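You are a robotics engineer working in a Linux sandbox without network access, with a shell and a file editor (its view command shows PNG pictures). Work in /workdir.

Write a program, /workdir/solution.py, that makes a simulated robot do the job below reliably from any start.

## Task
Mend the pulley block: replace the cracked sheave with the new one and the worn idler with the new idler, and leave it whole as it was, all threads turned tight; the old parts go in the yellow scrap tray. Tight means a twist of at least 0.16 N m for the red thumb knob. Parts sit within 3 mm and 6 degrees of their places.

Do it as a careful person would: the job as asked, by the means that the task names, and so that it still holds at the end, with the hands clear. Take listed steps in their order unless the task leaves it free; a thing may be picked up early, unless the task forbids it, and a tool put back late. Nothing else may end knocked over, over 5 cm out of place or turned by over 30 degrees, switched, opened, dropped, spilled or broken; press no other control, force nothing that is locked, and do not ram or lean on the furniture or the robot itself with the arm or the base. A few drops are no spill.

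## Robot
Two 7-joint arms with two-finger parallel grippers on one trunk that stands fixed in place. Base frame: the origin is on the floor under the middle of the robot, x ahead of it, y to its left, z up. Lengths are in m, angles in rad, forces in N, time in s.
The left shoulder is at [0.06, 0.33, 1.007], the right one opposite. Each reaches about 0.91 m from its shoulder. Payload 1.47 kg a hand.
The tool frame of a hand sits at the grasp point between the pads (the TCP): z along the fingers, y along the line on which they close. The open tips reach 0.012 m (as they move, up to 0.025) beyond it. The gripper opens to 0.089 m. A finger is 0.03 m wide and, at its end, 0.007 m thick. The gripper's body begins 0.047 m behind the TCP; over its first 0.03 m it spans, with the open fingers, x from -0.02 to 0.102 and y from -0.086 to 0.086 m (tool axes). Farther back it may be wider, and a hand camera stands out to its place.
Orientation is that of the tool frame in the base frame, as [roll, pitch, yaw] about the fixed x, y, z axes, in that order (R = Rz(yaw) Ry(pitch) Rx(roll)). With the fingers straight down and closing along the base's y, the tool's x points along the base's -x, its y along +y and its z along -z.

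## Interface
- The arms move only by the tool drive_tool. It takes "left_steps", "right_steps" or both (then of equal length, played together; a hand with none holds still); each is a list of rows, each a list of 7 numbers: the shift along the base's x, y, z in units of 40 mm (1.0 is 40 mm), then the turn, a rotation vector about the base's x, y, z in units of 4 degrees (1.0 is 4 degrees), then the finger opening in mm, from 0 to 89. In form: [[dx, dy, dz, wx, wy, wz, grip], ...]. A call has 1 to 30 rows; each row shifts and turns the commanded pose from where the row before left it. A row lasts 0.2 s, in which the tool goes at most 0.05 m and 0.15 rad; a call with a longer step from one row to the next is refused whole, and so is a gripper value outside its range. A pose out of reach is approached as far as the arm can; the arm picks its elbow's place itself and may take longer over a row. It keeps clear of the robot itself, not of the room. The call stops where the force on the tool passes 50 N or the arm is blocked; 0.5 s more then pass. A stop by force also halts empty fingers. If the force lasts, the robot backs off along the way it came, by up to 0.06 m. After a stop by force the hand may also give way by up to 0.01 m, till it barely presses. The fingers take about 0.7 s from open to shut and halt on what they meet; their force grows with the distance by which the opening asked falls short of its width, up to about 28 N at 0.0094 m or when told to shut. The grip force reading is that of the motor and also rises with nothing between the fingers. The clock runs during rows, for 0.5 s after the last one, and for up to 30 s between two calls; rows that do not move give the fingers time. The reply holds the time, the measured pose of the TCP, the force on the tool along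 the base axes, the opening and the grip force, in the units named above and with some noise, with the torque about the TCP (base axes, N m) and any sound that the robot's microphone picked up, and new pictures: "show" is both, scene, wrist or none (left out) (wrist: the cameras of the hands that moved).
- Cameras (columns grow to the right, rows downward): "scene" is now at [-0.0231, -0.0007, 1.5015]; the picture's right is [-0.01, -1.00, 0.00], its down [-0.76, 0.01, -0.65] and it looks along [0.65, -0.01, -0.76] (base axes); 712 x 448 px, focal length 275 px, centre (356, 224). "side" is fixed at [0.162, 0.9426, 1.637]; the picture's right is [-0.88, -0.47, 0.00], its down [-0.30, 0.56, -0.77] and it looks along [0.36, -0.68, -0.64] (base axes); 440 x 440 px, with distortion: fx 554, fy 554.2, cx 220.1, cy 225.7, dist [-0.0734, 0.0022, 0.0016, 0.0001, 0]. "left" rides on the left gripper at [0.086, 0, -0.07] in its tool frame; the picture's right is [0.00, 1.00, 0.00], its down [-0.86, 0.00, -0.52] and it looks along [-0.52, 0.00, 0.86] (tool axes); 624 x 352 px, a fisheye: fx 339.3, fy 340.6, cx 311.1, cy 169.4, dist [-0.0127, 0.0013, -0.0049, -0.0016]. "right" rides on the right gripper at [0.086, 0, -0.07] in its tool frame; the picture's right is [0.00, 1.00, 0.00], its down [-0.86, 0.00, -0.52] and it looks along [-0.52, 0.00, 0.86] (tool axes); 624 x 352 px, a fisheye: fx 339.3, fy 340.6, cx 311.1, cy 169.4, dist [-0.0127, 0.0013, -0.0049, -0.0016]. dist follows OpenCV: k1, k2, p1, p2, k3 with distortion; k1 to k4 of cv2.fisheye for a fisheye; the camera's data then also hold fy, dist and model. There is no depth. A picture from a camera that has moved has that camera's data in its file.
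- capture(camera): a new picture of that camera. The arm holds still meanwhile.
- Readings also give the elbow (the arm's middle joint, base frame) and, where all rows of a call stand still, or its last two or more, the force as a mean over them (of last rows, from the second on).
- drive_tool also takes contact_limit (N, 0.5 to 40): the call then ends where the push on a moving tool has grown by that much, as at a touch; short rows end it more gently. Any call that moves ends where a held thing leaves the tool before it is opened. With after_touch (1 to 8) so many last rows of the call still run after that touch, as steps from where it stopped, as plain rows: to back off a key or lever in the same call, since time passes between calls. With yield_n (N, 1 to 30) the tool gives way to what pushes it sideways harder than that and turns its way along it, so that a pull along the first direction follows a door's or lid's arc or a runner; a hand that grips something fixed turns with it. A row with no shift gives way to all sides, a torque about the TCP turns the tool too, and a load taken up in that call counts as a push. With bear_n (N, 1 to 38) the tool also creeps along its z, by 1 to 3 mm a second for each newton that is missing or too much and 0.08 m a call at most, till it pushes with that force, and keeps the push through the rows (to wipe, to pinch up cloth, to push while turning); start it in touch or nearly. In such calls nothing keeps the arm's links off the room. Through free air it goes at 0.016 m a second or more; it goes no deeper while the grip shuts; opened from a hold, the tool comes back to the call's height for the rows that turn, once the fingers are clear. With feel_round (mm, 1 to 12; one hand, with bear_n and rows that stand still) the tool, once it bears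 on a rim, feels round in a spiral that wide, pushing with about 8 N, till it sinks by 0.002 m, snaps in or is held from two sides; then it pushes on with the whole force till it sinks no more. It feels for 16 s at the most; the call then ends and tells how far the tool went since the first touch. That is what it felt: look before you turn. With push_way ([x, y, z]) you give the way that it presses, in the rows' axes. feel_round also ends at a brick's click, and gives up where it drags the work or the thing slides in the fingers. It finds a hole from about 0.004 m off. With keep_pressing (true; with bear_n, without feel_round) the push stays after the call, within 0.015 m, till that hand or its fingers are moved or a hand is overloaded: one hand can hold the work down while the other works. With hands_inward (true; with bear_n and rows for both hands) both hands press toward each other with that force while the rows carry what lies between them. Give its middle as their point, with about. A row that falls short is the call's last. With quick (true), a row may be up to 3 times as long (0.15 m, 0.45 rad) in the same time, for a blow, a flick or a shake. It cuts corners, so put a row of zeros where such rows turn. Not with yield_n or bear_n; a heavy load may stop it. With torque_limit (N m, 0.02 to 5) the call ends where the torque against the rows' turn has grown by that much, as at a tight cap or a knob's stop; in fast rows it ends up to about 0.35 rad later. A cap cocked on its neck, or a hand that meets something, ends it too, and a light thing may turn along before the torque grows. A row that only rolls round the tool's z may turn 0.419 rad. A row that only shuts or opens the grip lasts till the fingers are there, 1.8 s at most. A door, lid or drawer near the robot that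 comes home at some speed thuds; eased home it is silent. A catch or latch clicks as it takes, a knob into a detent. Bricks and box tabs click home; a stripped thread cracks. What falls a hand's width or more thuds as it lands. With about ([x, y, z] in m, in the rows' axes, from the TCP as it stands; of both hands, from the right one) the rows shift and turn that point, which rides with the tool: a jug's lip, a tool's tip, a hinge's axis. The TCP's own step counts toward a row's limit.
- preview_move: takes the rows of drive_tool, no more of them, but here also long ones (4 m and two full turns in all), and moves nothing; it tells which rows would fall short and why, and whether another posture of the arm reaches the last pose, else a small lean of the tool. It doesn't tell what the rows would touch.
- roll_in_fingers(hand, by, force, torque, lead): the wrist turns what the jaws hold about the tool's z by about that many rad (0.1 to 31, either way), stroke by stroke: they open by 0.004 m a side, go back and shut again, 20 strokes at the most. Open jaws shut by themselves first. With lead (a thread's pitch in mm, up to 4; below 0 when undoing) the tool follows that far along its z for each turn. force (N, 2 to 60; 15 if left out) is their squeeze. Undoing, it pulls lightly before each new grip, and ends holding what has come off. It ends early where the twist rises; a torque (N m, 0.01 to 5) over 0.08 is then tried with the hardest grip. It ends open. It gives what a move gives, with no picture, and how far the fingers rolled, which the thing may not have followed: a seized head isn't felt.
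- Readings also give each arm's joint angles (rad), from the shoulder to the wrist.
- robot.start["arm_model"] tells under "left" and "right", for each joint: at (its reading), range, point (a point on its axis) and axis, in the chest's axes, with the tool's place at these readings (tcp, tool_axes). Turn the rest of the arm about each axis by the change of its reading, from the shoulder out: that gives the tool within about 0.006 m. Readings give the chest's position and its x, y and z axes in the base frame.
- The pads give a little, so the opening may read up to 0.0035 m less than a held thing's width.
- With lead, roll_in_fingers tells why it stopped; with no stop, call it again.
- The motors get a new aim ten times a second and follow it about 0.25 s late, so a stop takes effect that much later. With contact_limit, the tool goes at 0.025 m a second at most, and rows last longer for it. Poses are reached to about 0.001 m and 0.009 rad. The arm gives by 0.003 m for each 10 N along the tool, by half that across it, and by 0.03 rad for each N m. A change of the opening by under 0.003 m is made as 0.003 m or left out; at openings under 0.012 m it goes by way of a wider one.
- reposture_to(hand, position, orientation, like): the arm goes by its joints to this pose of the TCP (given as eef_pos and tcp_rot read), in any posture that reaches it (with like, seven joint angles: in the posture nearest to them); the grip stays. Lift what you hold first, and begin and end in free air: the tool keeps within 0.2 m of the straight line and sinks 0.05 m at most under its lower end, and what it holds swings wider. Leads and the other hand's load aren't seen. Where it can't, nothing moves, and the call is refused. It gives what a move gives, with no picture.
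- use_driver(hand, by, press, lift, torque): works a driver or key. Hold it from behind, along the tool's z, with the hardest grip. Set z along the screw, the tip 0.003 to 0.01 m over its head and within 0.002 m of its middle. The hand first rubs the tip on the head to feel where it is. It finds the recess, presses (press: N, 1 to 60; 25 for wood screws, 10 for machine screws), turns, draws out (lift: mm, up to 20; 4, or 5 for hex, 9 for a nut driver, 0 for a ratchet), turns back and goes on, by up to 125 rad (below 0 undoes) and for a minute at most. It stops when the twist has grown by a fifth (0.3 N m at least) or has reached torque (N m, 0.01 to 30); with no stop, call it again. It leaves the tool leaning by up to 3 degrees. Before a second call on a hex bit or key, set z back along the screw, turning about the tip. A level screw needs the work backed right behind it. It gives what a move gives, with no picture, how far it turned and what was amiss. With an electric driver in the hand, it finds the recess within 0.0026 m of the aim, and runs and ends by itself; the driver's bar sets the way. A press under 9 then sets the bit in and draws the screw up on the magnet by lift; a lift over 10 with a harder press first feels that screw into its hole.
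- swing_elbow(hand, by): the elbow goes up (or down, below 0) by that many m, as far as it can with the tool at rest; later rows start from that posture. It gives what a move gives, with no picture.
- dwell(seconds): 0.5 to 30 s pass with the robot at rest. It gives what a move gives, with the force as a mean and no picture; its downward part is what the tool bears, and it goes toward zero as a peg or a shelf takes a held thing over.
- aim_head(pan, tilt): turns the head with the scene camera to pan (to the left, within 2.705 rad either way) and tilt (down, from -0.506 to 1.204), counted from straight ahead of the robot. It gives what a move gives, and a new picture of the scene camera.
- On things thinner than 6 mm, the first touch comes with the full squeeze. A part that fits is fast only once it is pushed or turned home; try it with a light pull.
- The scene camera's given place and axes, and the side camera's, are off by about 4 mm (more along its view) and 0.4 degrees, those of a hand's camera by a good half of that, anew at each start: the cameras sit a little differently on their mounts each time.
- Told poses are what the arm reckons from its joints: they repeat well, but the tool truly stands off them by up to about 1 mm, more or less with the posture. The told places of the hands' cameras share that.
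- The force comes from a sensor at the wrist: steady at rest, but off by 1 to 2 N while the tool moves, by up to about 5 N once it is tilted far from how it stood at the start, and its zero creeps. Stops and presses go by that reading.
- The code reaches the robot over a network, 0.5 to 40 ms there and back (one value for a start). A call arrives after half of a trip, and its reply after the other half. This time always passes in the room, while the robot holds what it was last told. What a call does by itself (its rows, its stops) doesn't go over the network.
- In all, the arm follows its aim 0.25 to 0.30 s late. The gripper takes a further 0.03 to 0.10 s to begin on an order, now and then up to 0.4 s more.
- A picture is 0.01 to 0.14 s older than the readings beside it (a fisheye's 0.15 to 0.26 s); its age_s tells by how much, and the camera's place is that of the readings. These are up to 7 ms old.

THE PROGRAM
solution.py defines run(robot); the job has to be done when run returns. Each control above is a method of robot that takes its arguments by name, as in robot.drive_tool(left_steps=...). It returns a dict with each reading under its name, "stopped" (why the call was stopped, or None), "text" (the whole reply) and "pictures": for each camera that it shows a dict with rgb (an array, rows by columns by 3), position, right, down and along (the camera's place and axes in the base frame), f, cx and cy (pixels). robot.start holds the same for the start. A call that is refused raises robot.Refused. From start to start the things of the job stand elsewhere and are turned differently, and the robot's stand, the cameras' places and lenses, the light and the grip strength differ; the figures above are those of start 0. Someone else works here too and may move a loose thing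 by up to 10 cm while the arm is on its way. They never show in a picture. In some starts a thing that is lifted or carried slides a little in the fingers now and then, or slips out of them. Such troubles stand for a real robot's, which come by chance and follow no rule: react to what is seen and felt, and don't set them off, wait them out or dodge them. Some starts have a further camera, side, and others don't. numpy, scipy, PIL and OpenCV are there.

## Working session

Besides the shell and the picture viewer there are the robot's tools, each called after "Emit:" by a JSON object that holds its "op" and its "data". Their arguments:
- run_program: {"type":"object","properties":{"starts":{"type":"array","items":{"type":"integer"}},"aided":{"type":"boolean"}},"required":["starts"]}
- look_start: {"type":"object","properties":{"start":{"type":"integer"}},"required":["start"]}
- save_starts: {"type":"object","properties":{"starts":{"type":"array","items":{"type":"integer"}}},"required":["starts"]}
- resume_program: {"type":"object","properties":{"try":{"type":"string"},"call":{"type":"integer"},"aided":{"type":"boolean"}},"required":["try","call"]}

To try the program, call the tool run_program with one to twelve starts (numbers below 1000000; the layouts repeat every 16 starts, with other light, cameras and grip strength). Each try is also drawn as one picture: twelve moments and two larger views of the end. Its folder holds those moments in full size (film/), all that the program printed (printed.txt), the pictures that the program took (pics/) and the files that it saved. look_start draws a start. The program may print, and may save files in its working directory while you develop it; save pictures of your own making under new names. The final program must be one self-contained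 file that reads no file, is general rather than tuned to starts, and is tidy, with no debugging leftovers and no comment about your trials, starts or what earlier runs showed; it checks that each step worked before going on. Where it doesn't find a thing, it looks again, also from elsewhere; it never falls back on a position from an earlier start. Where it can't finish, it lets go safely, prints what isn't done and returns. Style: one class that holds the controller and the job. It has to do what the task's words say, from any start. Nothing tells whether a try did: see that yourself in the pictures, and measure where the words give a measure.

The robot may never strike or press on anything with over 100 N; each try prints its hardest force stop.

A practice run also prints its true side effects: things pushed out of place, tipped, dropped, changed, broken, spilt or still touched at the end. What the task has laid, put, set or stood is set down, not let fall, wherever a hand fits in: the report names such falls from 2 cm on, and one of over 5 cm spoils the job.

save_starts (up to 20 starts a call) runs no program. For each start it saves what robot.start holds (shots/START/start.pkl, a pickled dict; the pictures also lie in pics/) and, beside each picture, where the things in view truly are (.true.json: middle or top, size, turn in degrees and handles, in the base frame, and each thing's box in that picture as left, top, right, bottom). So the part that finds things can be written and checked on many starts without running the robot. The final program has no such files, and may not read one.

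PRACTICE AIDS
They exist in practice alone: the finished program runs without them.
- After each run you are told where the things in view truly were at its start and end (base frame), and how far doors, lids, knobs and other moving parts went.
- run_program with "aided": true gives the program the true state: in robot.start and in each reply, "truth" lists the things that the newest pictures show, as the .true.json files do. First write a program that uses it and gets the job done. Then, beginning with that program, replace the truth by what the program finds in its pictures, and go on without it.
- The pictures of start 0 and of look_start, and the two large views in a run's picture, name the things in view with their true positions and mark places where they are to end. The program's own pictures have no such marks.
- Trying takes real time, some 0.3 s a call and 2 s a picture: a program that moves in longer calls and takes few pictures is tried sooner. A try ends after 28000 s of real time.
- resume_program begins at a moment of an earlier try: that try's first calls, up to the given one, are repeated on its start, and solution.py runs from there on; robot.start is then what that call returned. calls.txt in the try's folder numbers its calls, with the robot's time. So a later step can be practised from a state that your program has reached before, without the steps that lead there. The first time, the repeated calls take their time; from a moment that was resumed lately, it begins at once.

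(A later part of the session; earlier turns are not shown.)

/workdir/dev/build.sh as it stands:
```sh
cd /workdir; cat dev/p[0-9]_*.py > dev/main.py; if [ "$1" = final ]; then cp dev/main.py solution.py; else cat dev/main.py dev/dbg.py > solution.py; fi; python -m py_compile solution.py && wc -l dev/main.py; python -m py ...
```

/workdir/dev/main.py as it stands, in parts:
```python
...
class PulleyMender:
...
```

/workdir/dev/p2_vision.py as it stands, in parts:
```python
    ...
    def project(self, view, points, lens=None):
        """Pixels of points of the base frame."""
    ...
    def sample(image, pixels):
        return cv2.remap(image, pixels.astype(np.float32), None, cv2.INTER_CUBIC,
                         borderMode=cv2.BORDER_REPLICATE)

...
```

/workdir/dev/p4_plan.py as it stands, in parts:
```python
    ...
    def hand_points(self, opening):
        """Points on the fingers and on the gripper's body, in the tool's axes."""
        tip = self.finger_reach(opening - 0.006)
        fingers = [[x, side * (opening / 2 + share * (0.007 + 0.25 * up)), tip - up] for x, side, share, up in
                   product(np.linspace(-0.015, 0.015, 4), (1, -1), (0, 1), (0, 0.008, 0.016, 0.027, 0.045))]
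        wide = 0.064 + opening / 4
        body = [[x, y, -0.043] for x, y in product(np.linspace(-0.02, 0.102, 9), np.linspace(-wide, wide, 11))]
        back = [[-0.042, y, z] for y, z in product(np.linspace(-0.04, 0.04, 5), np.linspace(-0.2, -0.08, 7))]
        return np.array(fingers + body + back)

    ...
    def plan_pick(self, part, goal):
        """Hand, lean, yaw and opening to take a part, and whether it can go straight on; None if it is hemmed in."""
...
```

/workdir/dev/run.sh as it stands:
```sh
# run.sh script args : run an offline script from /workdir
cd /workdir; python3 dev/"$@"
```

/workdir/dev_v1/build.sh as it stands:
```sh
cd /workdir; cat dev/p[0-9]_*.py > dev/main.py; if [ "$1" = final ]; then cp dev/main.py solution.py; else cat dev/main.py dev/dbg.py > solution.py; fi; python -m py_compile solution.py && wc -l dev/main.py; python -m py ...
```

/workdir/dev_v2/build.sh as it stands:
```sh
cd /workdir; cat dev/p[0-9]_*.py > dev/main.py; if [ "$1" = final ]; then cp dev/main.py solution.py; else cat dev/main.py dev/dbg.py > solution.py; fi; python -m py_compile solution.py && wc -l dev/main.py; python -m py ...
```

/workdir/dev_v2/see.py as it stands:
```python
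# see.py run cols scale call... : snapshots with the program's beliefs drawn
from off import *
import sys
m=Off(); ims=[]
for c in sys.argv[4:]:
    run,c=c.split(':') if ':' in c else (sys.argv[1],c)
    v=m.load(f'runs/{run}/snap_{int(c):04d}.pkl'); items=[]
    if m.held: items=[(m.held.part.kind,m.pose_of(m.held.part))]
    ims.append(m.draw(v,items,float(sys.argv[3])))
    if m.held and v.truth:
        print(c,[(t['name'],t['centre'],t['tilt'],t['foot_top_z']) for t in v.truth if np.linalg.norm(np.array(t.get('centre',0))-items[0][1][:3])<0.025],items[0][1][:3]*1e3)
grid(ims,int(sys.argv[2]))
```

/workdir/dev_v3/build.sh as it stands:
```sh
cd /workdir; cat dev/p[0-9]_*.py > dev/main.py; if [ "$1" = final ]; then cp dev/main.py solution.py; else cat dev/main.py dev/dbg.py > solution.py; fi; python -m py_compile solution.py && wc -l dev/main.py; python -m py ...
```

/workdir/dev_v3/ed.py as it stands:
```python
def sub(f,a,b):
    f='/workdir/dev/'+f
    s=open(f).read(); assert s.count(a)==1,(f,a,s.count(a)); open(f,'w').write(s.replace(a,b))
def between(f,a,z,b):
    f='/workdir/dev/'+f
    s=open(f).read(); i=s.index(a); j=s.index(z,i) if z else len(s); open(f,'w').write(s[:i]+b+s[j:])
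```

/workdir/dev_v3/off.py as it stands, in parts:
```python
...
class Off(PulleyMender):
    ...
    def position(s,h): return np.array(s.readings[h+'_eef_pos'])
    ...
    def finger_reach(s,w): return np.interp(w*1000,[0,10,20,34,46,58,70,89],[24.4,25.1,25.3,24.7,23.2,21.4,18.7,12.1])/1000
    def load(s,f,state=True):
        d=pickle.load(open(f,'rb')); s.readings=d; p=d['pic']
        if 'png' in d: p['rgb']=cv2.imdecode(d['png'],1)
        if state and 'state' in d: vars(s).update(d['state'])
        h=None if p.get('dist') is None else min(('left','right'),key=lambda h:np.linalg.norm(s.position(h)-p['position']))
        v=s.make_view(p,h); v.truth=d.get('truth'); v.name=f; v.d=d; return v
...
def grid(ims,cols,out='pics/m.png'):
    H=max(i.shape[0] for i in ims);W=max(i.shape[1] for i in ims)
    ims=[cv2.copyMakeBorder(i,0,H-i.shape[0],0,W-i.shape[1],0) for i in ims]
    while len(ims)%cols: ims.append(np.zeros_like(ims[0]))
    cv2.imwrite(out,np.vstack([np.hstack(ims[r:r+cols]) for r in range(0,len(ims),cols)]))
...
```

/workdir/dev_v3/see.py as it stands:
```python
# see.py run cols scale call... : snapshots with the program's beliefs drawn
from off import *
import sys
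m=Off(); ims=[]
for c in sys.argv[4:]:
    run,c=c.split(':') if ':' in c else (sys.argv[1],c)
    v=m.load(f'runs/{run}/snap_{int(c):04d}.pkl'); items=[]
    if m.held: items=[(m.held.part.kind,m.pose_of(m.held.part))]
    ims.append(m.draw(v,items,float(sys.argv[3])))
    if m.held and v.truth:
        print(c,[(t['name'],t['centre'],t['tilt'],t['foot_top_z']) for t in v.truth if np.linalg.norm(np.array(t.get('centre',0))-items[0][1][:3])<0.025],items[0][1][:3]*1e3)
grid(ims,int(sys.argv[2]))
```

```bash
cd /workdir; grep -v '^    #' runs/025_start38/log.txt | cut -c1-170 | awk '/== transfer spacer pin/{c++} c>=1' | head -90
```

```text
== transfer spacer pin t524
  pick spacer pin t524
  > plan_pick left lean 0.0 yaw 110 open 0.033 cost 0.92 direct True
  > locate knob at [674.8 367.8 772.3] rpy[   0.     0.  2318.3] score 0.88
  > locate spacer at [600.2 357.8 772.3] rpy[ 0.   0.  -0.6] score 0.90
  > locate spacer at [600.5 357.4 772.3] rpy[ 0.   0.  -0.6] score 0.86
  > close_in True
  > measure_grip spacer at [600.6 357.8 772.3] rpy[ 0.   0.  -0.6] score 0.69 off [-0.3 -0.  27.2]
  lift_off left spacer t532
  fit spacer t534
  > measure_slide spacer at [669.9 167.3 873.3] rpy[  0.    0.  139.6] score 0.61 off [-0.3 -0.  27.2]
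  > carry [ 0.1 47. ] turn -0 yaw 250 lean 0.0
  > follow_plate plate at [669.9 119.4 772.3] rpy[0. 0. 0.] score 0.89
  > thread_on True
  release pin t545
== transfer spacer pin t547
  pick spacer pin t547
  > plan_pick left lean 0.0 yaw 270 open 0.033 cost 0.97 direct True
  > locate spacer at [574.   66.6 772.3] rpy[  0.    0.  -20.1] score 0.93
  > locate spacer None
  search spacer left t550
  > locate spacer at [591.   21.2 772.3] rpy[0. 0. 0.] score 0.83
  > examine spacer at [591.4  21.2 772.3] rpy[0. 0. 0.] sure True
  > plan_pick left lean 0.2 yaw 30 open 0.033 cost 3.08 direct True
  > locate knob at [609.  -22.1 772.3] rpy[   0.     0.  2263.8] score 0.88
  > locate spacer at [591.5  21.3 772.3] rpy[0. 0. 0.] score 0.81
  > locate spacer at [591.5  21.1 772.3] rpy[0. 0. 0.] score 0.69
  > close_in False
  search spacer left t566
  > locate spacer at [590.9  22.4 772.3] rpy[0. 0. 0.] score 0.82
  > examine spacer at [591.2  21.2 772.3] rpy[0. 0. 0.] sure True
  > plan_pick left lean 0.2 yaw 190 open 0.033 cost 3.24 direct True
  > locate knob at [608.  -23.6 772.3] rpy[   0.     0.  2262.4] score 0.90
  > locate spacer at [591.1  21.4 772.3] rpy[0. 0. 0.] score 0.85
  > locate spacer at [591.5  21.  772.3] rpy[0. 0. 0.] score 0.84
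  > close_in False
  search spacer left t584
  > locate spacer at [591.   21.2 772.3] rpy[0. 0. 0.] score 0.87
  > examine spacer at [591.4  21.2 772.3] rpy[0. 0. 0.] sure True
  > plan_pick left lean 0.2 yaw 30 open 0.033 cost 3.07 direct True
  > locate knob at [609.4 -23.9 772.3] rpy[   0.     0.  2264.3] score 0.89
  > locate spacer at [591.9  21.1 772.3] rpy[0. 0. 0.] score 0.76
  > locate spacer at [592.1  21.3 772.3] rpy[0. 0. 0.] score 0.70
  > close_in True
  > measure_grip spacer at [591.4  20.9 772.3] rpy[0. 0. 0.] score 0.69 off [-3.8 -0.  29. ]
  lift_off left spacer t598
  fit spacer t599
  > measure_slide spacer at [669.8  71.7 871.7] rpy[ 0.   0.  40.1] score 0.48 off [-3.8 -0.  29. ]
  > carry [  0. -47.] turn 0 yaw 70 lean 0.2
  > follow_plate plate at [669.5 119.7 772.3] rpy[ 0.   0.  -0.1] score 0.92
  > thread_on True
  release pin t611
== transfer bar pin t614
  pick bar pin t614
  > plan_pick left lean 0.0 yaw 90 open 0.047 cost 1.18 direct True
  > locate knob at [674.5 367.8 772.3] rpy[   0.     0.  2318.1] score 0.92
  > locate bar at [750.5 337.  772.3] rpy[ 0.   0.  -0.3] score 0.95
  > locate bar at [750.6 336.5 772.3] rpy[ 0.   0.  -0.3] score 0.91
  > close_in True
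  > measure_grip bar at [750.9 336.3 772.3] rpy[ 0.   0.  -0.4] score 0.89 off [-0.5 -0.  26.8]
  lift_off left bar t622
  fit bar t624
  > measure_slide bar at [670.2 119.1 874. ] rpy[ 0.   0.  -0.4] score 0.81 off [-0.5 -0.  26.8]
  > carry [0. 0.] turn -0 yaw 90 lean 0.0
  > follow_plate plate at [669.4 119.7 772.3] rpy[ 0.   0.  -0.1] score 0.72
  > thread_on True
  release pin t634
== transfer knob pin t636
  pick knob pin t636
  > plan_pick left lean 0.0 yaw 104 open 0.047 cost 0.75 direct True
  > locate knob at [674.8 367.6 772.3] rpy[   0.     0.  2318.3] score 0.88
  > locate knob at [674.6 367.1 772.3] rpy[   0.     0.  2317.7] score 0.90
  > close_in True
  > measure_grip knob at [674.9 367.4 772.3] rpy[   0.     0.  2317.7] score 0.75 off [-0.1  0.  28.8]
  lift_off left knob t644
  fit knob t646
  > measure_slide knob at [669.3 166.6 870.6] rpy[   0.     0.  2529.4] score 0.81 off [-0.1  0.  28.8]
  > carry [ 0.1 47. ] turn -0 yaw 316 lean 0.0
  > follow_plate plate at [669.4 120.  772.3] rpy[ 0.   0.  -0.2] score 0.70
  > probe off 2.8+2.9j miss [2.2 2.2] sunk -0.3 F [-0.8  0.3  0.3]
  > probe off 0.0+0.0j miss [ 0.4 -0.1] sunk 4.3 F [-0.5 -0.1  0.3]
  > holds_on_thread True
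  > start_knob True
  screw_down knob t672
  > tighten True Tz 0.27 zero 0.0 raised 0.0
  release pin t746
== transfer knob pin t748
  pick knob pin t748
  > plan_pick left lean 0.0 yaw 120 open 0.047 cost 0.75 direct True
  > locate knob at [608.5 -24.1 772.3] rpy[   0.     0.  2262.3] score 0.81
```

```bash
cd /workdir; awk '/== transfer spacer pin/{c++} c>=2' runs/025_start38/log.txt | head -90 | cut -c1-200 | grep -A22 'yaw 30 open 0.033 cost 3.08'; ls runs/025_start38 | head -100 | tr '\n' ' '
```

```text
  > plan_pick left lean 0.2 yaw 30 open 0.033 cost 3.08 direct True
    #371 t560 l n5 d[1.3 0.6 0.6] w-5 g33 -> [592.4  21.7 900.1] F [-0.7 -0.2 -0.1] Tz 0.0 W33.2 J [ 0.8  0.7 -0.5 -2.4] 
    #372 look left pick
  > locate knob at [609.  -22.1 772.3] rpy[   0.     0.  2263.8] score 0.88
  > locate spacer at [591.5  21.3 772.3] rpy[0. 0. 0.] score 0.81
    #373 t562 l n5 d[  0.1   0.1 -75. ] w0 g33 -> [592.5  21.6 824.9] F [-0.9 -0.3 -0.1] Tz 0.0 W33.2 J [ 0.8  0.8 -0.5 -2.4] 
    #374 look left approach
  > locate spacer at [591.5  21.1 772.3] rpy[0. 0. 0.] score 0.69
    #375 t563 l n2 d[-0.1  0.  -5.8] w-0 g33 -> [591.9  22.3 818.9] F [-0.8 -0.4  0. ] Tz -0.01 W33.2 J [ 0.8  0.8 -0.5 -2.4] 
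    #376 t564 l n1 d[ 0.5 -0.7  0. ] w0 g33 -> [592.9  21.3 818.7] F [-0.8 -0.3 -0.1] Tz 0.0 W33.2 J [ 0.8  0.8 -0.5 -2.4] 
    #377 t566 l n5 d[  0.    0.  -16.6] w0 g33 con=4.0 -> [593.7  21.7 809.2] F [-0.6 -0.1  0.2] Tz 0.01 W33.2 J [ 0.8  0.8 -0.5 -2.4] stopped in row 5 (left hand): the force on the tool changed by as
  > close_in False
  search spacer left t566
    #378 t567 l n4 d[ 0.   0.  91.1] w-0 g89 -> [592.6  21.9 900.7] F [-0.7 -0.3 -0.2] Tz -0.01 W88.8 J [ 0.8  0.7 -0.5 -2.4] 
    #379 t572 l n23 d[-1.1 -0.8 39.6] w142 g89 -> [590.6  21.8 940.2] F [-0.3  0.  -0.2] Tz -0.01 W88.8 J [ 1.2  0.7 -1.   0. ] 
    #380 look left search
  > locate spacer at [590.9  22.4 772.3] rpy[0. 0. 0.] score 0.82
    #381 t574 l n6 d[0. 0. 0.] w137 g89 -> [591.2  21.3 941.3] F [-0.6 -0.1  0.1] Tz -0.01 W88.8 J [ 1.3  1.  -1.3  2.3] 
    #382 t576 l n5 d[ -0.3   1.1 -41. ] w-0 g89 -> [590.2  22.6 899.6] F [-0.5 -0.2  0. ] Tz -0.01 W88.8 J [ 1.3  1.  -1.3  2.3] 
    #383 look left examine
  > examine spacer at [591.2  21.2 772.3] rpy[0. 0. 0.] sure True
  > plan_pick left lean 0.2 yaw 190 open 0.033 cost 3.24 direct True
    #384 t578 l n6 d[0. 0. 0.] w-119 g33 -> [590.6  21.8 899.6] F [-0.5 -0.3 -0.2] Tz -0.01 W32.8 J [ 1.2  0.8 -1.   0.3] 
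calls.txt film film.png log.txt pics printed.txt snap_0003.pkl snap_0006.pkl snap_0014.pkl snap_0018.pkl snap_0021.pkl snap_0025.pkl snap_0029.pkl snap_0032.pkl snap_0036.pkl snap_0039.pkl snap_0043.pkl snap_0047.pkl snap_0050.pkl snap_0053.pkl snap_0056.pkl snap_0059.pkl snap_0119.pkl snap_0127.pkl snap_0181.pkl snap_0188.pkl snap_0195.pkl snap_0203.pkl snap_0206.pkl snap_0213.pkl snap_0220.pkl snap_0227.pkl snap_0236.pkl snap_0240.pkl snap_0247.pkl snap_0256.pkl snap_0264.pkl snap_0271.pkl snap_0280.pkl snap_0282.pkl snap_0286.pkl snap_0289.pkl snap_0296.pkl snap_0299.pkl snap_0301.pkl snap_0303.pkl snap_0308.pkl snap_0311.pkl snap_0320.pkl snap_0322.pkl snap_0326.pkl snap_0330.pkl snap_0342.pkl snap_0344.pkl snap_0348.pkl snap_0352.pkl snap_0361.pkl snap_0363.pkl snap_0367.pkl snap_0370.pkl snap_0372.pkl snap_0374.pkl snap_0380.pkl snap_0383.pkl snap_0386.pkl snap_0388.pkl snap_0393.pkl snap_0396.pkl snap_0398.pkl snap_0400.pkl snap_0404.pkl snap_0407.pkl snap_0420.pkl snap_0422.pkl snap_0427.pkl snap_0430.pkl snap_0439.pkl snap_0441.pkl snap_0445.pkl snap_0449.pkl snap_0510.pkl snap_0512.pkl snap_0516.pkl snap_0520.pkl solution.py 
```

```bash
cd /workdir; sh dev/run.sh see.py 025_start38 2 1.0 372 374 388 400; cat dev/state.py | head -40
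```

```text
from off import *
import sys
m=Off(); fs=sorted(glob.glob(f'runs/{sys.argv[1]}/snap_*.pkl')); f=fs[-1] if len(sys.argv)<3 else f'runs/{sys.argv[1]}/snap_{int(sys.argv[2]):04d}.pkl'
m.load(f); print(f,'plate',m.plate[:3]*1e3,'board',m.board[:3]*1e3)
for p in m.parts: print(p.kind,p.where,p.sure,p.pose[:3]*1e3,np.degrees(p.pose[3:]))
```

View /workdir/pics/m.png

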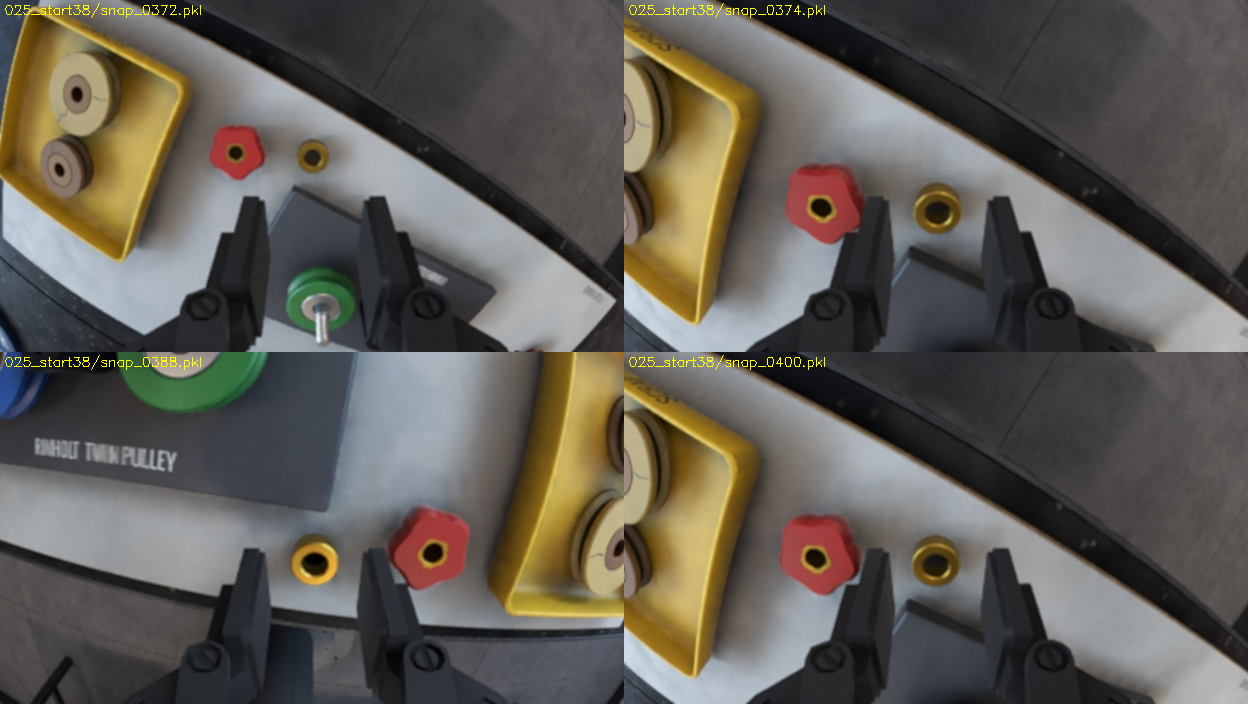

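```bash
cd /workdir; sed -n 1,60p dev/p2_vision.py; cat dev/off.py; cat dev/run.sh
```

```text
    # ------------------------------------------------------------------ cameras

    def make_view(self, picture, hand=None):
        """A picture with its camera and its colour gradients."""
        rgb = picture['rgb'].astype(np.float32)
        u, _, vt = np.linalg.svd([picture['right'], picture['down'], picture['along']])
        view = SimpleNamespace(
            hand=hand, rgb=rgb, place=np.array(picture['position']), axes=u @ vt,
            focal=np.array([picture['f'], picture.get('fy', picture['f'])]),
            centre=np.array([picture['cx'], picture['cy']]), dist=picture.get('dist'))
        if hand:
            view.tcp, view.tool = self.position(hand), self.rotation(hand)
            view.opening = self.width(hand)
            view.place = view.tcp + view.tool @ self.CAMERA_MOUNT
        level = rgb * (200 / max(np.percentile(rgb, 90), 1))
        view.slopes = []
        for blur in (0.6, 1.5):
            smooth = cv2.GaussianBlur(level, (0, 0), blur)
            view.slopes.append([cv2.Scharr(smooth, -1, i, 1 - i) / 32 for i in (1, 0)])
        return view

    def project(self, view, points, lens=None):
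        """Pixels of points of the base frame."""
        q = (points - view.place) @ view.axes.T
        if not view.hand:
            return q[..., :2] / np.maximum(q[..., 2:], 1e-3) * view.focal + view.centre
        lens = self.lens[view.hand] if lens is None else lens
        q = (q - lens[:3]) @ Rotation.from_rotvec(lens[3:6]).as_matrix()
        across = np.maximum(np.hypot(q[..., 0], q[..., 1]), 1e-9)
        angle = np.minimum(np.arctan2(across, q[..., 2]), 1.4)
        k1, k2, k3, k4 = view.dist[:4]
        radius = angle * np.polyval([k4, k3, k2, k1 + lens[9], 1], angle * angle)
        scale = (radius / across)[..., None] * view.focal * (1 + lens[6])
        return q[..., :2] * scale + view.centre + 1000 * lens[7:9]

    def in_sight(self, view, points, pixels):
        """Which points are inside the picture and not behind a finger."""
        rows, columns = view.rgb.shape[:2]
        seen = ((pixels > 3) & (pixels < (columns - 4, rows - 4))).all(-1)
        if view.hand:
            ray = (points - view.tcp) @ view.tool - self.CAMERA_MOUNT
            tip = self.finger_reach(view.opening) + 0.003
            for face in (0.017, 0.0, -0.017):
                share = (face - self.CAMERA_MOUNT[0]) / np.minimum(ray[..., 0], -1e-6)
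                side = np.abs(share * ray[..., 1]) - view.opening / 2
                above_tip = tip - self.CAMERA_MOUNT[2] - share * ray[..., 2]
                seen &= ~((share < 1) & (above_tip > 0) & (side > -0.002) & (side < 0.011 + 0.5 * above_tip))
        return seen

    @staticmethod
    def sample(image, pixels):
        return cv2.remap(image, pixels.astype(np.float32), None, cv2.INTER_CUBIC,
                         borderMode=cv2.BORDER_REPLICATE)

    # ------------------------------------------------------------------ outlines

    def outline(self, kind):
        """Edge points of a thing: x, y, normal x, normal y, top z, foot z, and 1 if darker inside."""
        def ring(radius, top, foot=None, dark=0, y=0.0, count=24):
            turn = np.arange(count) * 2 * np.pi / count
# offline harness
import os,pickle,glob,numpy as np,cv2,time
np.set_printoptions(precision=2,suppress=True,linewidth=220)
src=''.join(open(f).read() for f in sorted(glob.glob('/workdir/dev/p[0-9]_*.py')))
exec(src)
class Off(PulleyMender):
    def __init__(s): s.lens={'left':np.zeros(10),'right':np.zeros(10)}; s.readings={}
    def position(s,h): return np.array(s.readings[h+'_eef_pos'])
    def rotation(s,h): return Rotation.from_euler('xyz',s.readings[h+'_tcp_rot']).as_matrix()
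    def width(s,h): return s.readings[h+'_grip_width']
    def finger_reach(s,w): return np.interp(w*1000,[0,10,20,34,46,58,70,89],[24.4,25.1,25.3,24.7,23.2,21.4,18.7,12.1])/1000
    def load(s,f,state=True):
        d=pickle.load(open(f,'rb')); s.readings=d; p=d['pic']
        if 'png' in d: p['rgb']=cv2.imdecode(d['png'],1)
        if state and 'state' in d: vars(s).update(d['state'])
        h=None if p.get('dist') is None else min(('left','right'),key=lambda h:np.linalg.norm(s.position(h)-p['position']))
        v=s.make_view(p,h); v.truth=d.get('truth'); v.name=f; v.d=d; return v
    def draw(s,v,items,sc=2):
        im=cv2.resize(np.clip(v.rgb,0,255).astype(np.uint8)[...,::-1],None,fx=sc,fy=sc,interpolation=cv2.INTER_CUBIC)
        for k,p in items:
            _,px,n,seen,_=s.edges(v,k,np.array(p,float)[None])
            for q,o in zip(px[0],seen[0]): cv2.circle(im,tuple(int(t) for t in np.round(((q+.5)*sc-.5)*16)),12,(0,255,255) if o else (255,0,255),-1,cv2.LINE_AA,4)
        cv2.putText(im,'/'.join(v.name.split('/')[-2:]),(4,14),0,0.45,(0,255,255),1)
        return im
def grid(ims,cols,out='pics/m.png'):
    H=max(i.shape[0] for i in ims);W=max(i.shape[1] for i in ims)
    ims=[cv2.copyMakeBorder(i,0,H-i.shape[0],0,W-i.shape[1],0) for i in ims]
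    while len(ims)%cols: ims.append(np.zeros_like(ims[0]))
    cv2.imwrite(out,np.vstack([np.hstack(ims[r:r+cols]) for r in range(0,len(ims),cols)]))
def true(v,name,near=None):
    ts=[t for t in v.truth if t['name']==name]
    if not ts: return None
    near=v.tcp[:2] if near is None else near
    t=min(ts,key=lambda t:np.hypot(*(np.array(t['centre'][:2])-near)))
    return np.r_[t['centre'][:2],t['foot_top_z'][0],0,0,np.radians(t['yaw']+90)]
# run.sh script args : run an offline script from /workdir
cd /workdir; python3 dev/"$@"
```

```bash
cd /workdir; cat > dev/t20.py <<'E'
from off import *
m=Off(); ims=[]
for f in ('runs/025_start38/snap_0374.pkl',):
    v=m.load(f)
    # rectify the plane x=+0.015 (and x=0.011) of the tool frame
    for X in (0.015,):
        ys=np.arange(-0.075,0.075,0.00015); zs=np.arange(0.035,-0.05,-0.00015)
        Y,Z=np.meshgrid(ys,zs); P=np.dstack([np.full_like(Y,X),Y,Z])@v.tool.T+v.tcp
        px=m.project(v,P.reshape(-1,3)).reshape(*Y.shape,2)
        im=np.clip(m.sample(v.rgb,px),0,255); im=(255*(im/255)**0.6).astype(np.uint8)[...,::-1].copy()
        o=v.opening; tip=m.finger_reach(o)
        to=lambda y,z:(int((y+0.075)/0.00015),int((0.035-z)/0.00015))
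        for side in (1,-1):
            for up in (0,.008,.016,.027,.045):
                for sh in (0,1): cv2.circle(im,to(side*(o/2+sh*(0.007+0.25*up)),tip-up),3,(0,255,255),-1)
        for y in np.arange(-0.07,0.071,0.01): cv2.line(im,to(y,0.035),to(y,0.032),(0,255,0),1)
        ims.append(im)
grid(ims,1)
E
sh dev/run.sh t20.py
```

```text
(no output)
```

View /workdir/pics/m.png

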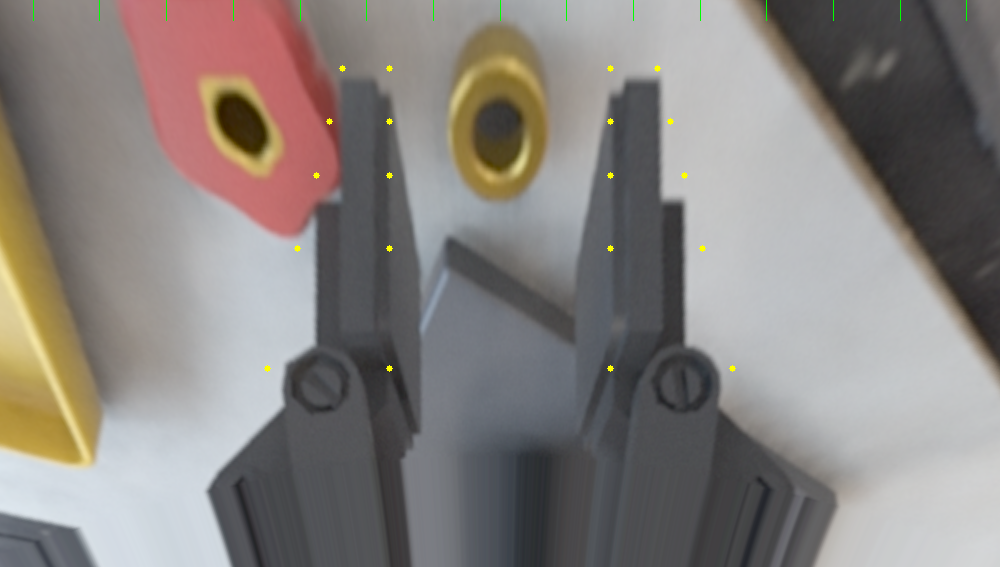

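```bash
cd /workdir; grep -E '^    #(38[4-9]|39[0-9]|40[0-4]) ' runs/025_start38/log.txt | cut -c1-330; grep -c 'close_in False' runs/02[1-5]*/log.txt | grep -v ':0'
```

```text
    #384 t578 l n6 d[0. 0. 0.] w-119 g33 -> [590.6  21.8 899.6] F [-0.5 -0.3 -0.2] Tz -0.01 W32.8 J [ 1.2  0.8 -1.   0.3] 
    #385 t580 l n5 d[-0.5 -0.8  0.7] w0 g33 -> [590.   21.5 900.3] F [0.  0.  0.2] Tz 0.0 W32.8 J [ 1.4  0.8 -1.1  0.3] 
    #386 look left pick
    #387 t581 l n5 d[  0.   -0.3 -75.2] w-0 g33 -> [589.7  21.2 824.7] F [-0.3  0.   0.4] Tz -0.01 W32.8 J [ 1.4  0.9 -1.   0.3] 
    #388 look left approach
    #389 t582 l n2 d[ 0.7 -0.4 -5.6] w0 g33 -> [591.   20.8 818.9] F [-0.3  0.1  0.3] Tz -0.01 W32.8 J [ 1.4  0.9 -1.   0.3] 
    #390 t584 l n5 d[  0.    0.  -16.8] w0 g33 con=4.0 -> [590.8  20.1 809.4] F [-0.7  0.2  0.5] Tz -0.02 W32.8 J [ 1.4  0.9 -1.   0.3] stopped in row 5 (left hand): the force on the tool changed by as much as was asked; the commanded pose now li
    #391 t585 l n4 d[ 0.   0.  90.9] w0 g89 -> [590.9  20.8 901.1] F [-0.4 -0.3  0. ] Tz 0.0 W88.8 J [ 1.4  0.8 -1.1  0.3] 
    #392 t587 l n6 d[ 0.6  0.2 39.2] w-18 g89 -> [591.4  21.3 939.9] F [-0.5 -0.2 -0.2] Tz -0.01 W88.8 J [ 1.2  0.7 -1.   0.1] 
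    #393 look left search
    #394 t589 l n6 d[0. 0. 0.] w-137 g89 -> [590.8  21.  940. ] F [-0.6 -0.1 -0.2] Tz -0.01 W88.8 J [ 0.9  0.6 -0.6 -2.2] 
    #395 t590 l n3 d[  0.2   0.2 -39.7] w0 g89 -> [591.5  20.8 899.7] F [-0.6 -0.1 -0.1] Tz -0.01 W88.8 J [ 0.9  0.6 -0.5 -2.2] 
    #396 look left examine
    #397 t592 l n5 d[0.8 0.9 0.6] w-5 g33 -> [592.6  21.8 901. ] F [-1.  -0.4 -0.2] Tz 0.0 W32.8 J [ 0.8  0.7 -0.5 -2.4] 
    #398 look left pick
    #399 t594 l n5 d[  0.3  -0.1 -75.9] w-0 g33 -> [592.7  22.2 824.7] F [-1.1 -0.1  0. ] Tz 0.01 W32.8 J [ 0.8  0.8 -0.4 -2.4] 
    #400 look left approach
    #401 t595 l n2 d[ 0.3 -0.3 -5.6] w-0 g33 -> [592.8  22.1 819.3] F [-1.  -0.3 -0.1] Tz 0.0 W32.8 J [ 0.8  0.8 -0.4 -2.4] 
    #402 t596 l n5 d[  0.    0.  -17.2] w0 g33 con=4.0 -> [593.3  22.  801.7] F [-0.9 -0.2  0.1] Tz 0.0 W32.8 J [ 0.8  0.8 -0.4 -2.4] 
    #403 t598 l n1 d[0. 0. 0.] w0 g0 -> [593.2  21.9 801.5] F [-1.1 -0.3  0.2] Tz 0.01 W19.9 J [ 0.8  0.8 -0.4 -2.4] 
    #404 look left pick
runs/021_start27/log.txt:1
runs/022_start27/log.txt:1
runs/022_start28/log.txt:1
runs/023_start29/log.txt:1
runs/025_start38/log.txt:2
```

```bash
cd /workdir; cat dev/t9.py; time sh dev/run.sh t9.py 0 1 2 3 4 5 6 7 8 9 10 11 12 13 14 15 > /tmp/t9_old.txt; tail -20 /tmp/t9_old.txt | cut -c1-250
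```

```text
from off import *
import json,sys
class R:
    Refused=KeyError
    def __init__(s,d): s.start=d
    def capture(s,camera): return s.start
    def aim_head(s,**k): return {}
for s in map(int,sys.argv[1:]):
    d=pickle.load(open(f'shots/{s}/start.pkl','rb')); m=PulleyMender(R(d)); m.rest=lambda h:None
    t0=time.time()
    try: m.survey()
    except Unfinished as e: print(s,e); continue
    o=[]
    for kinds,goal in ((('knob','bar','spacer'),'board'),(('old sheave','old idler'),'tray'),(('new sheave','new idler','spacer','bar','knob'),'pin')):
        for p in m.named(*kinds):
            t=time.time(); pl=m.plan_pick(p,goal)
            if pl is None: o.append(f'{p.kind} HEMMED'); p.where=goal; continue
            m.busy=pl.hand
            m.held=SimpleNamespace(hand=pl.hand,lean=pl.lean,turn=m.pose_of(p)[5]-pl.yaw,part=p)
            if goal=='board': c,pose,yaw=m.best_delivery(pl.hand,p,pl.lean,m.held.turn,'board'); p.where='loose'
            else: c,pose,yaw=m.best_delivery(pl.hand,p,pl.lean,m.held.turn,goal); p.where=goal; p.done=True
            if pose is None: o.append(f'{p.kind} RELAY'); continue
            p.pose=pose; p.spot=m.own_axes(m.tray.pose,pose)
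            if goal=='board':
                g,mg=m.room(p,np.array([complex(*pose[:2])]),pose[5])
                o.append(f'{p.kind[:3]} {pl.hand[0]}{pl.lean or ""} g{g.min()*1e3:.0f} m{mg[0]*1e3:.0f}'+(f' T{np.degrees(pose[5]):.0f}' if p.kind=='bar' else ''))
            elif pl.cost>3.5 or pl.lean: o.append(f'{p.kind} {pl.hand[0]}{pl.lean or ""} c{pl.cost:.1f}')
    print(s,(m.plate[:2]*1e3).round(),' | '.join(o),'%.0fs'%(time.time()-t0))
0 [632.  70.] kno l g41 m73 | kno l g40 m48 | bar l g25 m38 T0 | spa l g40 m40 | spa l g31 m65 | old sheave r0.2 c2.0 2s
1 [527.  70.] kno l g43 m48 | kno l g40 m58 | bar l g42 m38 T-0 | spa l g41 m65 | spa l g31 m100 2s
2 [613. -23.] kno l g39 m98 | kno r g40 m33 | bar r g40 m33 T0 | spa l g43 m85 | spa r g32 m35 3s
3 [671. -79.] kno r0.1 g41 m38 | kno r g13 m8 | bar r g38 m48 T0 | spa r g25 m10 | spa r g17 m100 | new sheave l0.1 c2.0 | new idler l0.3 c2.4 3s
4 [615. -72.] kno l g33 m103 | kno r g39 m33 | bar r g41 m38 T-0 | spa l g40 m40 | spa r g32 m35 | new idler l0.1 c1.4 2s
5 [627. -29.] kno l g41 m73 | kno r g24 m98 | bar r g37 m38 T0 | spa l g41 m35 | spa r g32 m35 2s
6 [664. 117.] kno l g43 m58 | kno l g27 m53 | bar l g41 m68 T-0 | spa l g29 m10 | spa l g26 m10 | old sheave l0.1 c1.4 | old idler r0.2 c2.1 2s
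7 [675. 113.] kno l g43 m43 | kno l g14 m48 | bar l g35 m38 T90 | spa l g38 m20 | spa l g41 m30 | old sheave l0.2 c2.2 | old idler r0.2 c2.2 2s
8 [663. -27.] kno l g43 m83 | kno r g39 m13 | bar r g23 m53 T-90 | spa l g41 m60 | spa r g33 m10 | new idler l0.2 c1.6 4s
9 [622.  34.] kno l g40 m68 | kno r g42 m68 | bar l g43 m38 T90 | spa l g40 m55 | spa r g43 m80 2s
10 [618. -28.] kno l g44 m93 | kno r g43 m53 | bar r g38 m43 T-0 | spa r g39 m35 | spa r g31 m35 2s
11 [663.  62.] kno l g43 m63 | kno l g14 m33 | bar l g19 m38 T90 | spa l g40 m50 | spa l g25 m10 | old sheave r0.2 c2.3 3s
12 [573. -17.] kno l g40 m53 | kno r g39 m38 | bar r g37 m43 T-0 | spa r g41 m35 | spa r g31 m35 2s
13 [569. -29.] kno l g43 m83 | kno r g41 m68 | bar r g42 m38 T0 | spa r g41 m35 | spa r g44 m85 2s
14 [563. 124.] kno l g41 m48 | kno l g41 m38 | bar l g41 m38 T0 | spa l g41 m75 | spa l g38 m75 2s
15 [514. -20.] kno l g43 m93 | kno r g43 m53 | bar r g42 m38 T0 | spa r g39 m35 | spa r g43 m45 2s
real	0m37.887s
user	0m37.973s
sys	0m0.592s
```

```bash
cd /workdir; cp -r dev dev_v4; cd dev; python3 - <<'E'
from ed import *
sub('p4_plan.py','''        fingers = [[x, side * (opening / 2 + share * (0.007 + 0.25 * up)), tip - up] for x, side, share, up in
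                   product(np.linspace(-0.015, 0.015, 4), (1, -1), (0, 1), (0, 0.008, 0.016, 0.027, 0.045))]
''','''        profile = ((0, 0.007), (0.008, 0.0115), (0.016, 0.012), (0.027, 0.014), (0.045, 0.018))
        fingers = [[x, side * (opening / 2 + share * thickness), tip - up] for x, side, share, (up, thickness) in
                   product(np.linspace(-0.015, 0.015, 4), (1, -1), (0, 1), profile)]
''')
E
cd ..; sh dev/run.sh t9.py 0 1 2 3 4 5 6 7 8 9 10 11 12 13 14 15 > /tmp/t9_new.txt; diff <(sed 's/ [0-9]*s$//' /tmp/t9_old.txt) <(sed 's/ [0-9]*s$//' /tmp/t9_new.txt) | cut -c1-250
cat > dev/t21.py <<'E'
from off import *
m=Off(); v=m.load('runs/025_start38/snap_0370.pkl')
for h in ('left','right'):
    pass
m.position=lambda h: PulleyMender.position(m,h)
p=[p for p in m.parts if p.kind=='spacer' and p.where=='loose'][0]; print(p.pose)
pl=m.plan_pick(p,'pin'); print(pl)
E
sh dev/run.sh t21.py
```

```text
1c1
< 0 [632.  70.] kno l g41 m73 | kno l g40 m48 | bar l g25 m38 T0 | spa l g40 m40 | spa l g31 m65 | old sheave r0.2 c2.0
---
> 0 [632.  70.] kno l g41 m73 | kno l g40 m48 | bar l g30 m33 T0 | spa l g34 m60 | spa l g32 m35 | old sheave r0.2 c2.0
7,8c7,8
< 6 [664. 117.] kno l g43 m58 | kno l g27 m53 | bar l g41 m68 T-0 | spa l g29 m10 | spa l g26 m10 | old sheave l0.1 c1.4 | old idler r0.2 c2.1
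< 7 [675. 113.] kno l g43 m43 | kno l g14 m48 | bar l g35 m38 T90 | spa l g38 m20 | spa l g41 m30 | old sheave l0.2 c2.2 | old idler r0.2 c2.2
---
> 6 [664. 117.] kno l g43 m58 | kno l g27 m53 | bar l g41 m68 T-0 | spa l g33 m10 | spa l g26 m10 | old sheave l0.1 c1.4 | old idler r0.2 c2.1
> 7 [675. 113.] kno l g43 m43 | kno l g14 m48 | bar l g35 m38 T90 | spa l g38 m20 | spa l g41 m30 | old sheave l0.3 c2.2 | old idler r0.2 c2.2
12c12
< 11 [663.  62.] kno l g43 m63 | kno l g14 m33 | bar l g19 m38 T90 | spa l g40 m50 | spa l g25 m10 | old sheave r0.2 c2.3
---
> 11 [663.  62.] kno l g43 m63 | kno l g14 m33 | bar l g19 m38 T90 | spa l g40 m50 | spa l0.1 g20 m15 | old sheave r0.2 c2.3 | spacer l0.1 c1.5
[0.59 0.02 0.77 0.   0.   0.  ]
namespace(cost=np.float64(4.4198184630644315), hand='left', lean=0.0, yaw=np.float64(0.5235987755982943), opening=0.026000000000000002, direct=np.True_)
```

```bash
cd /workdir; sh dev/build.sh; grep -c profile solution.py
```

```text
1563 dev/main.py
2
```

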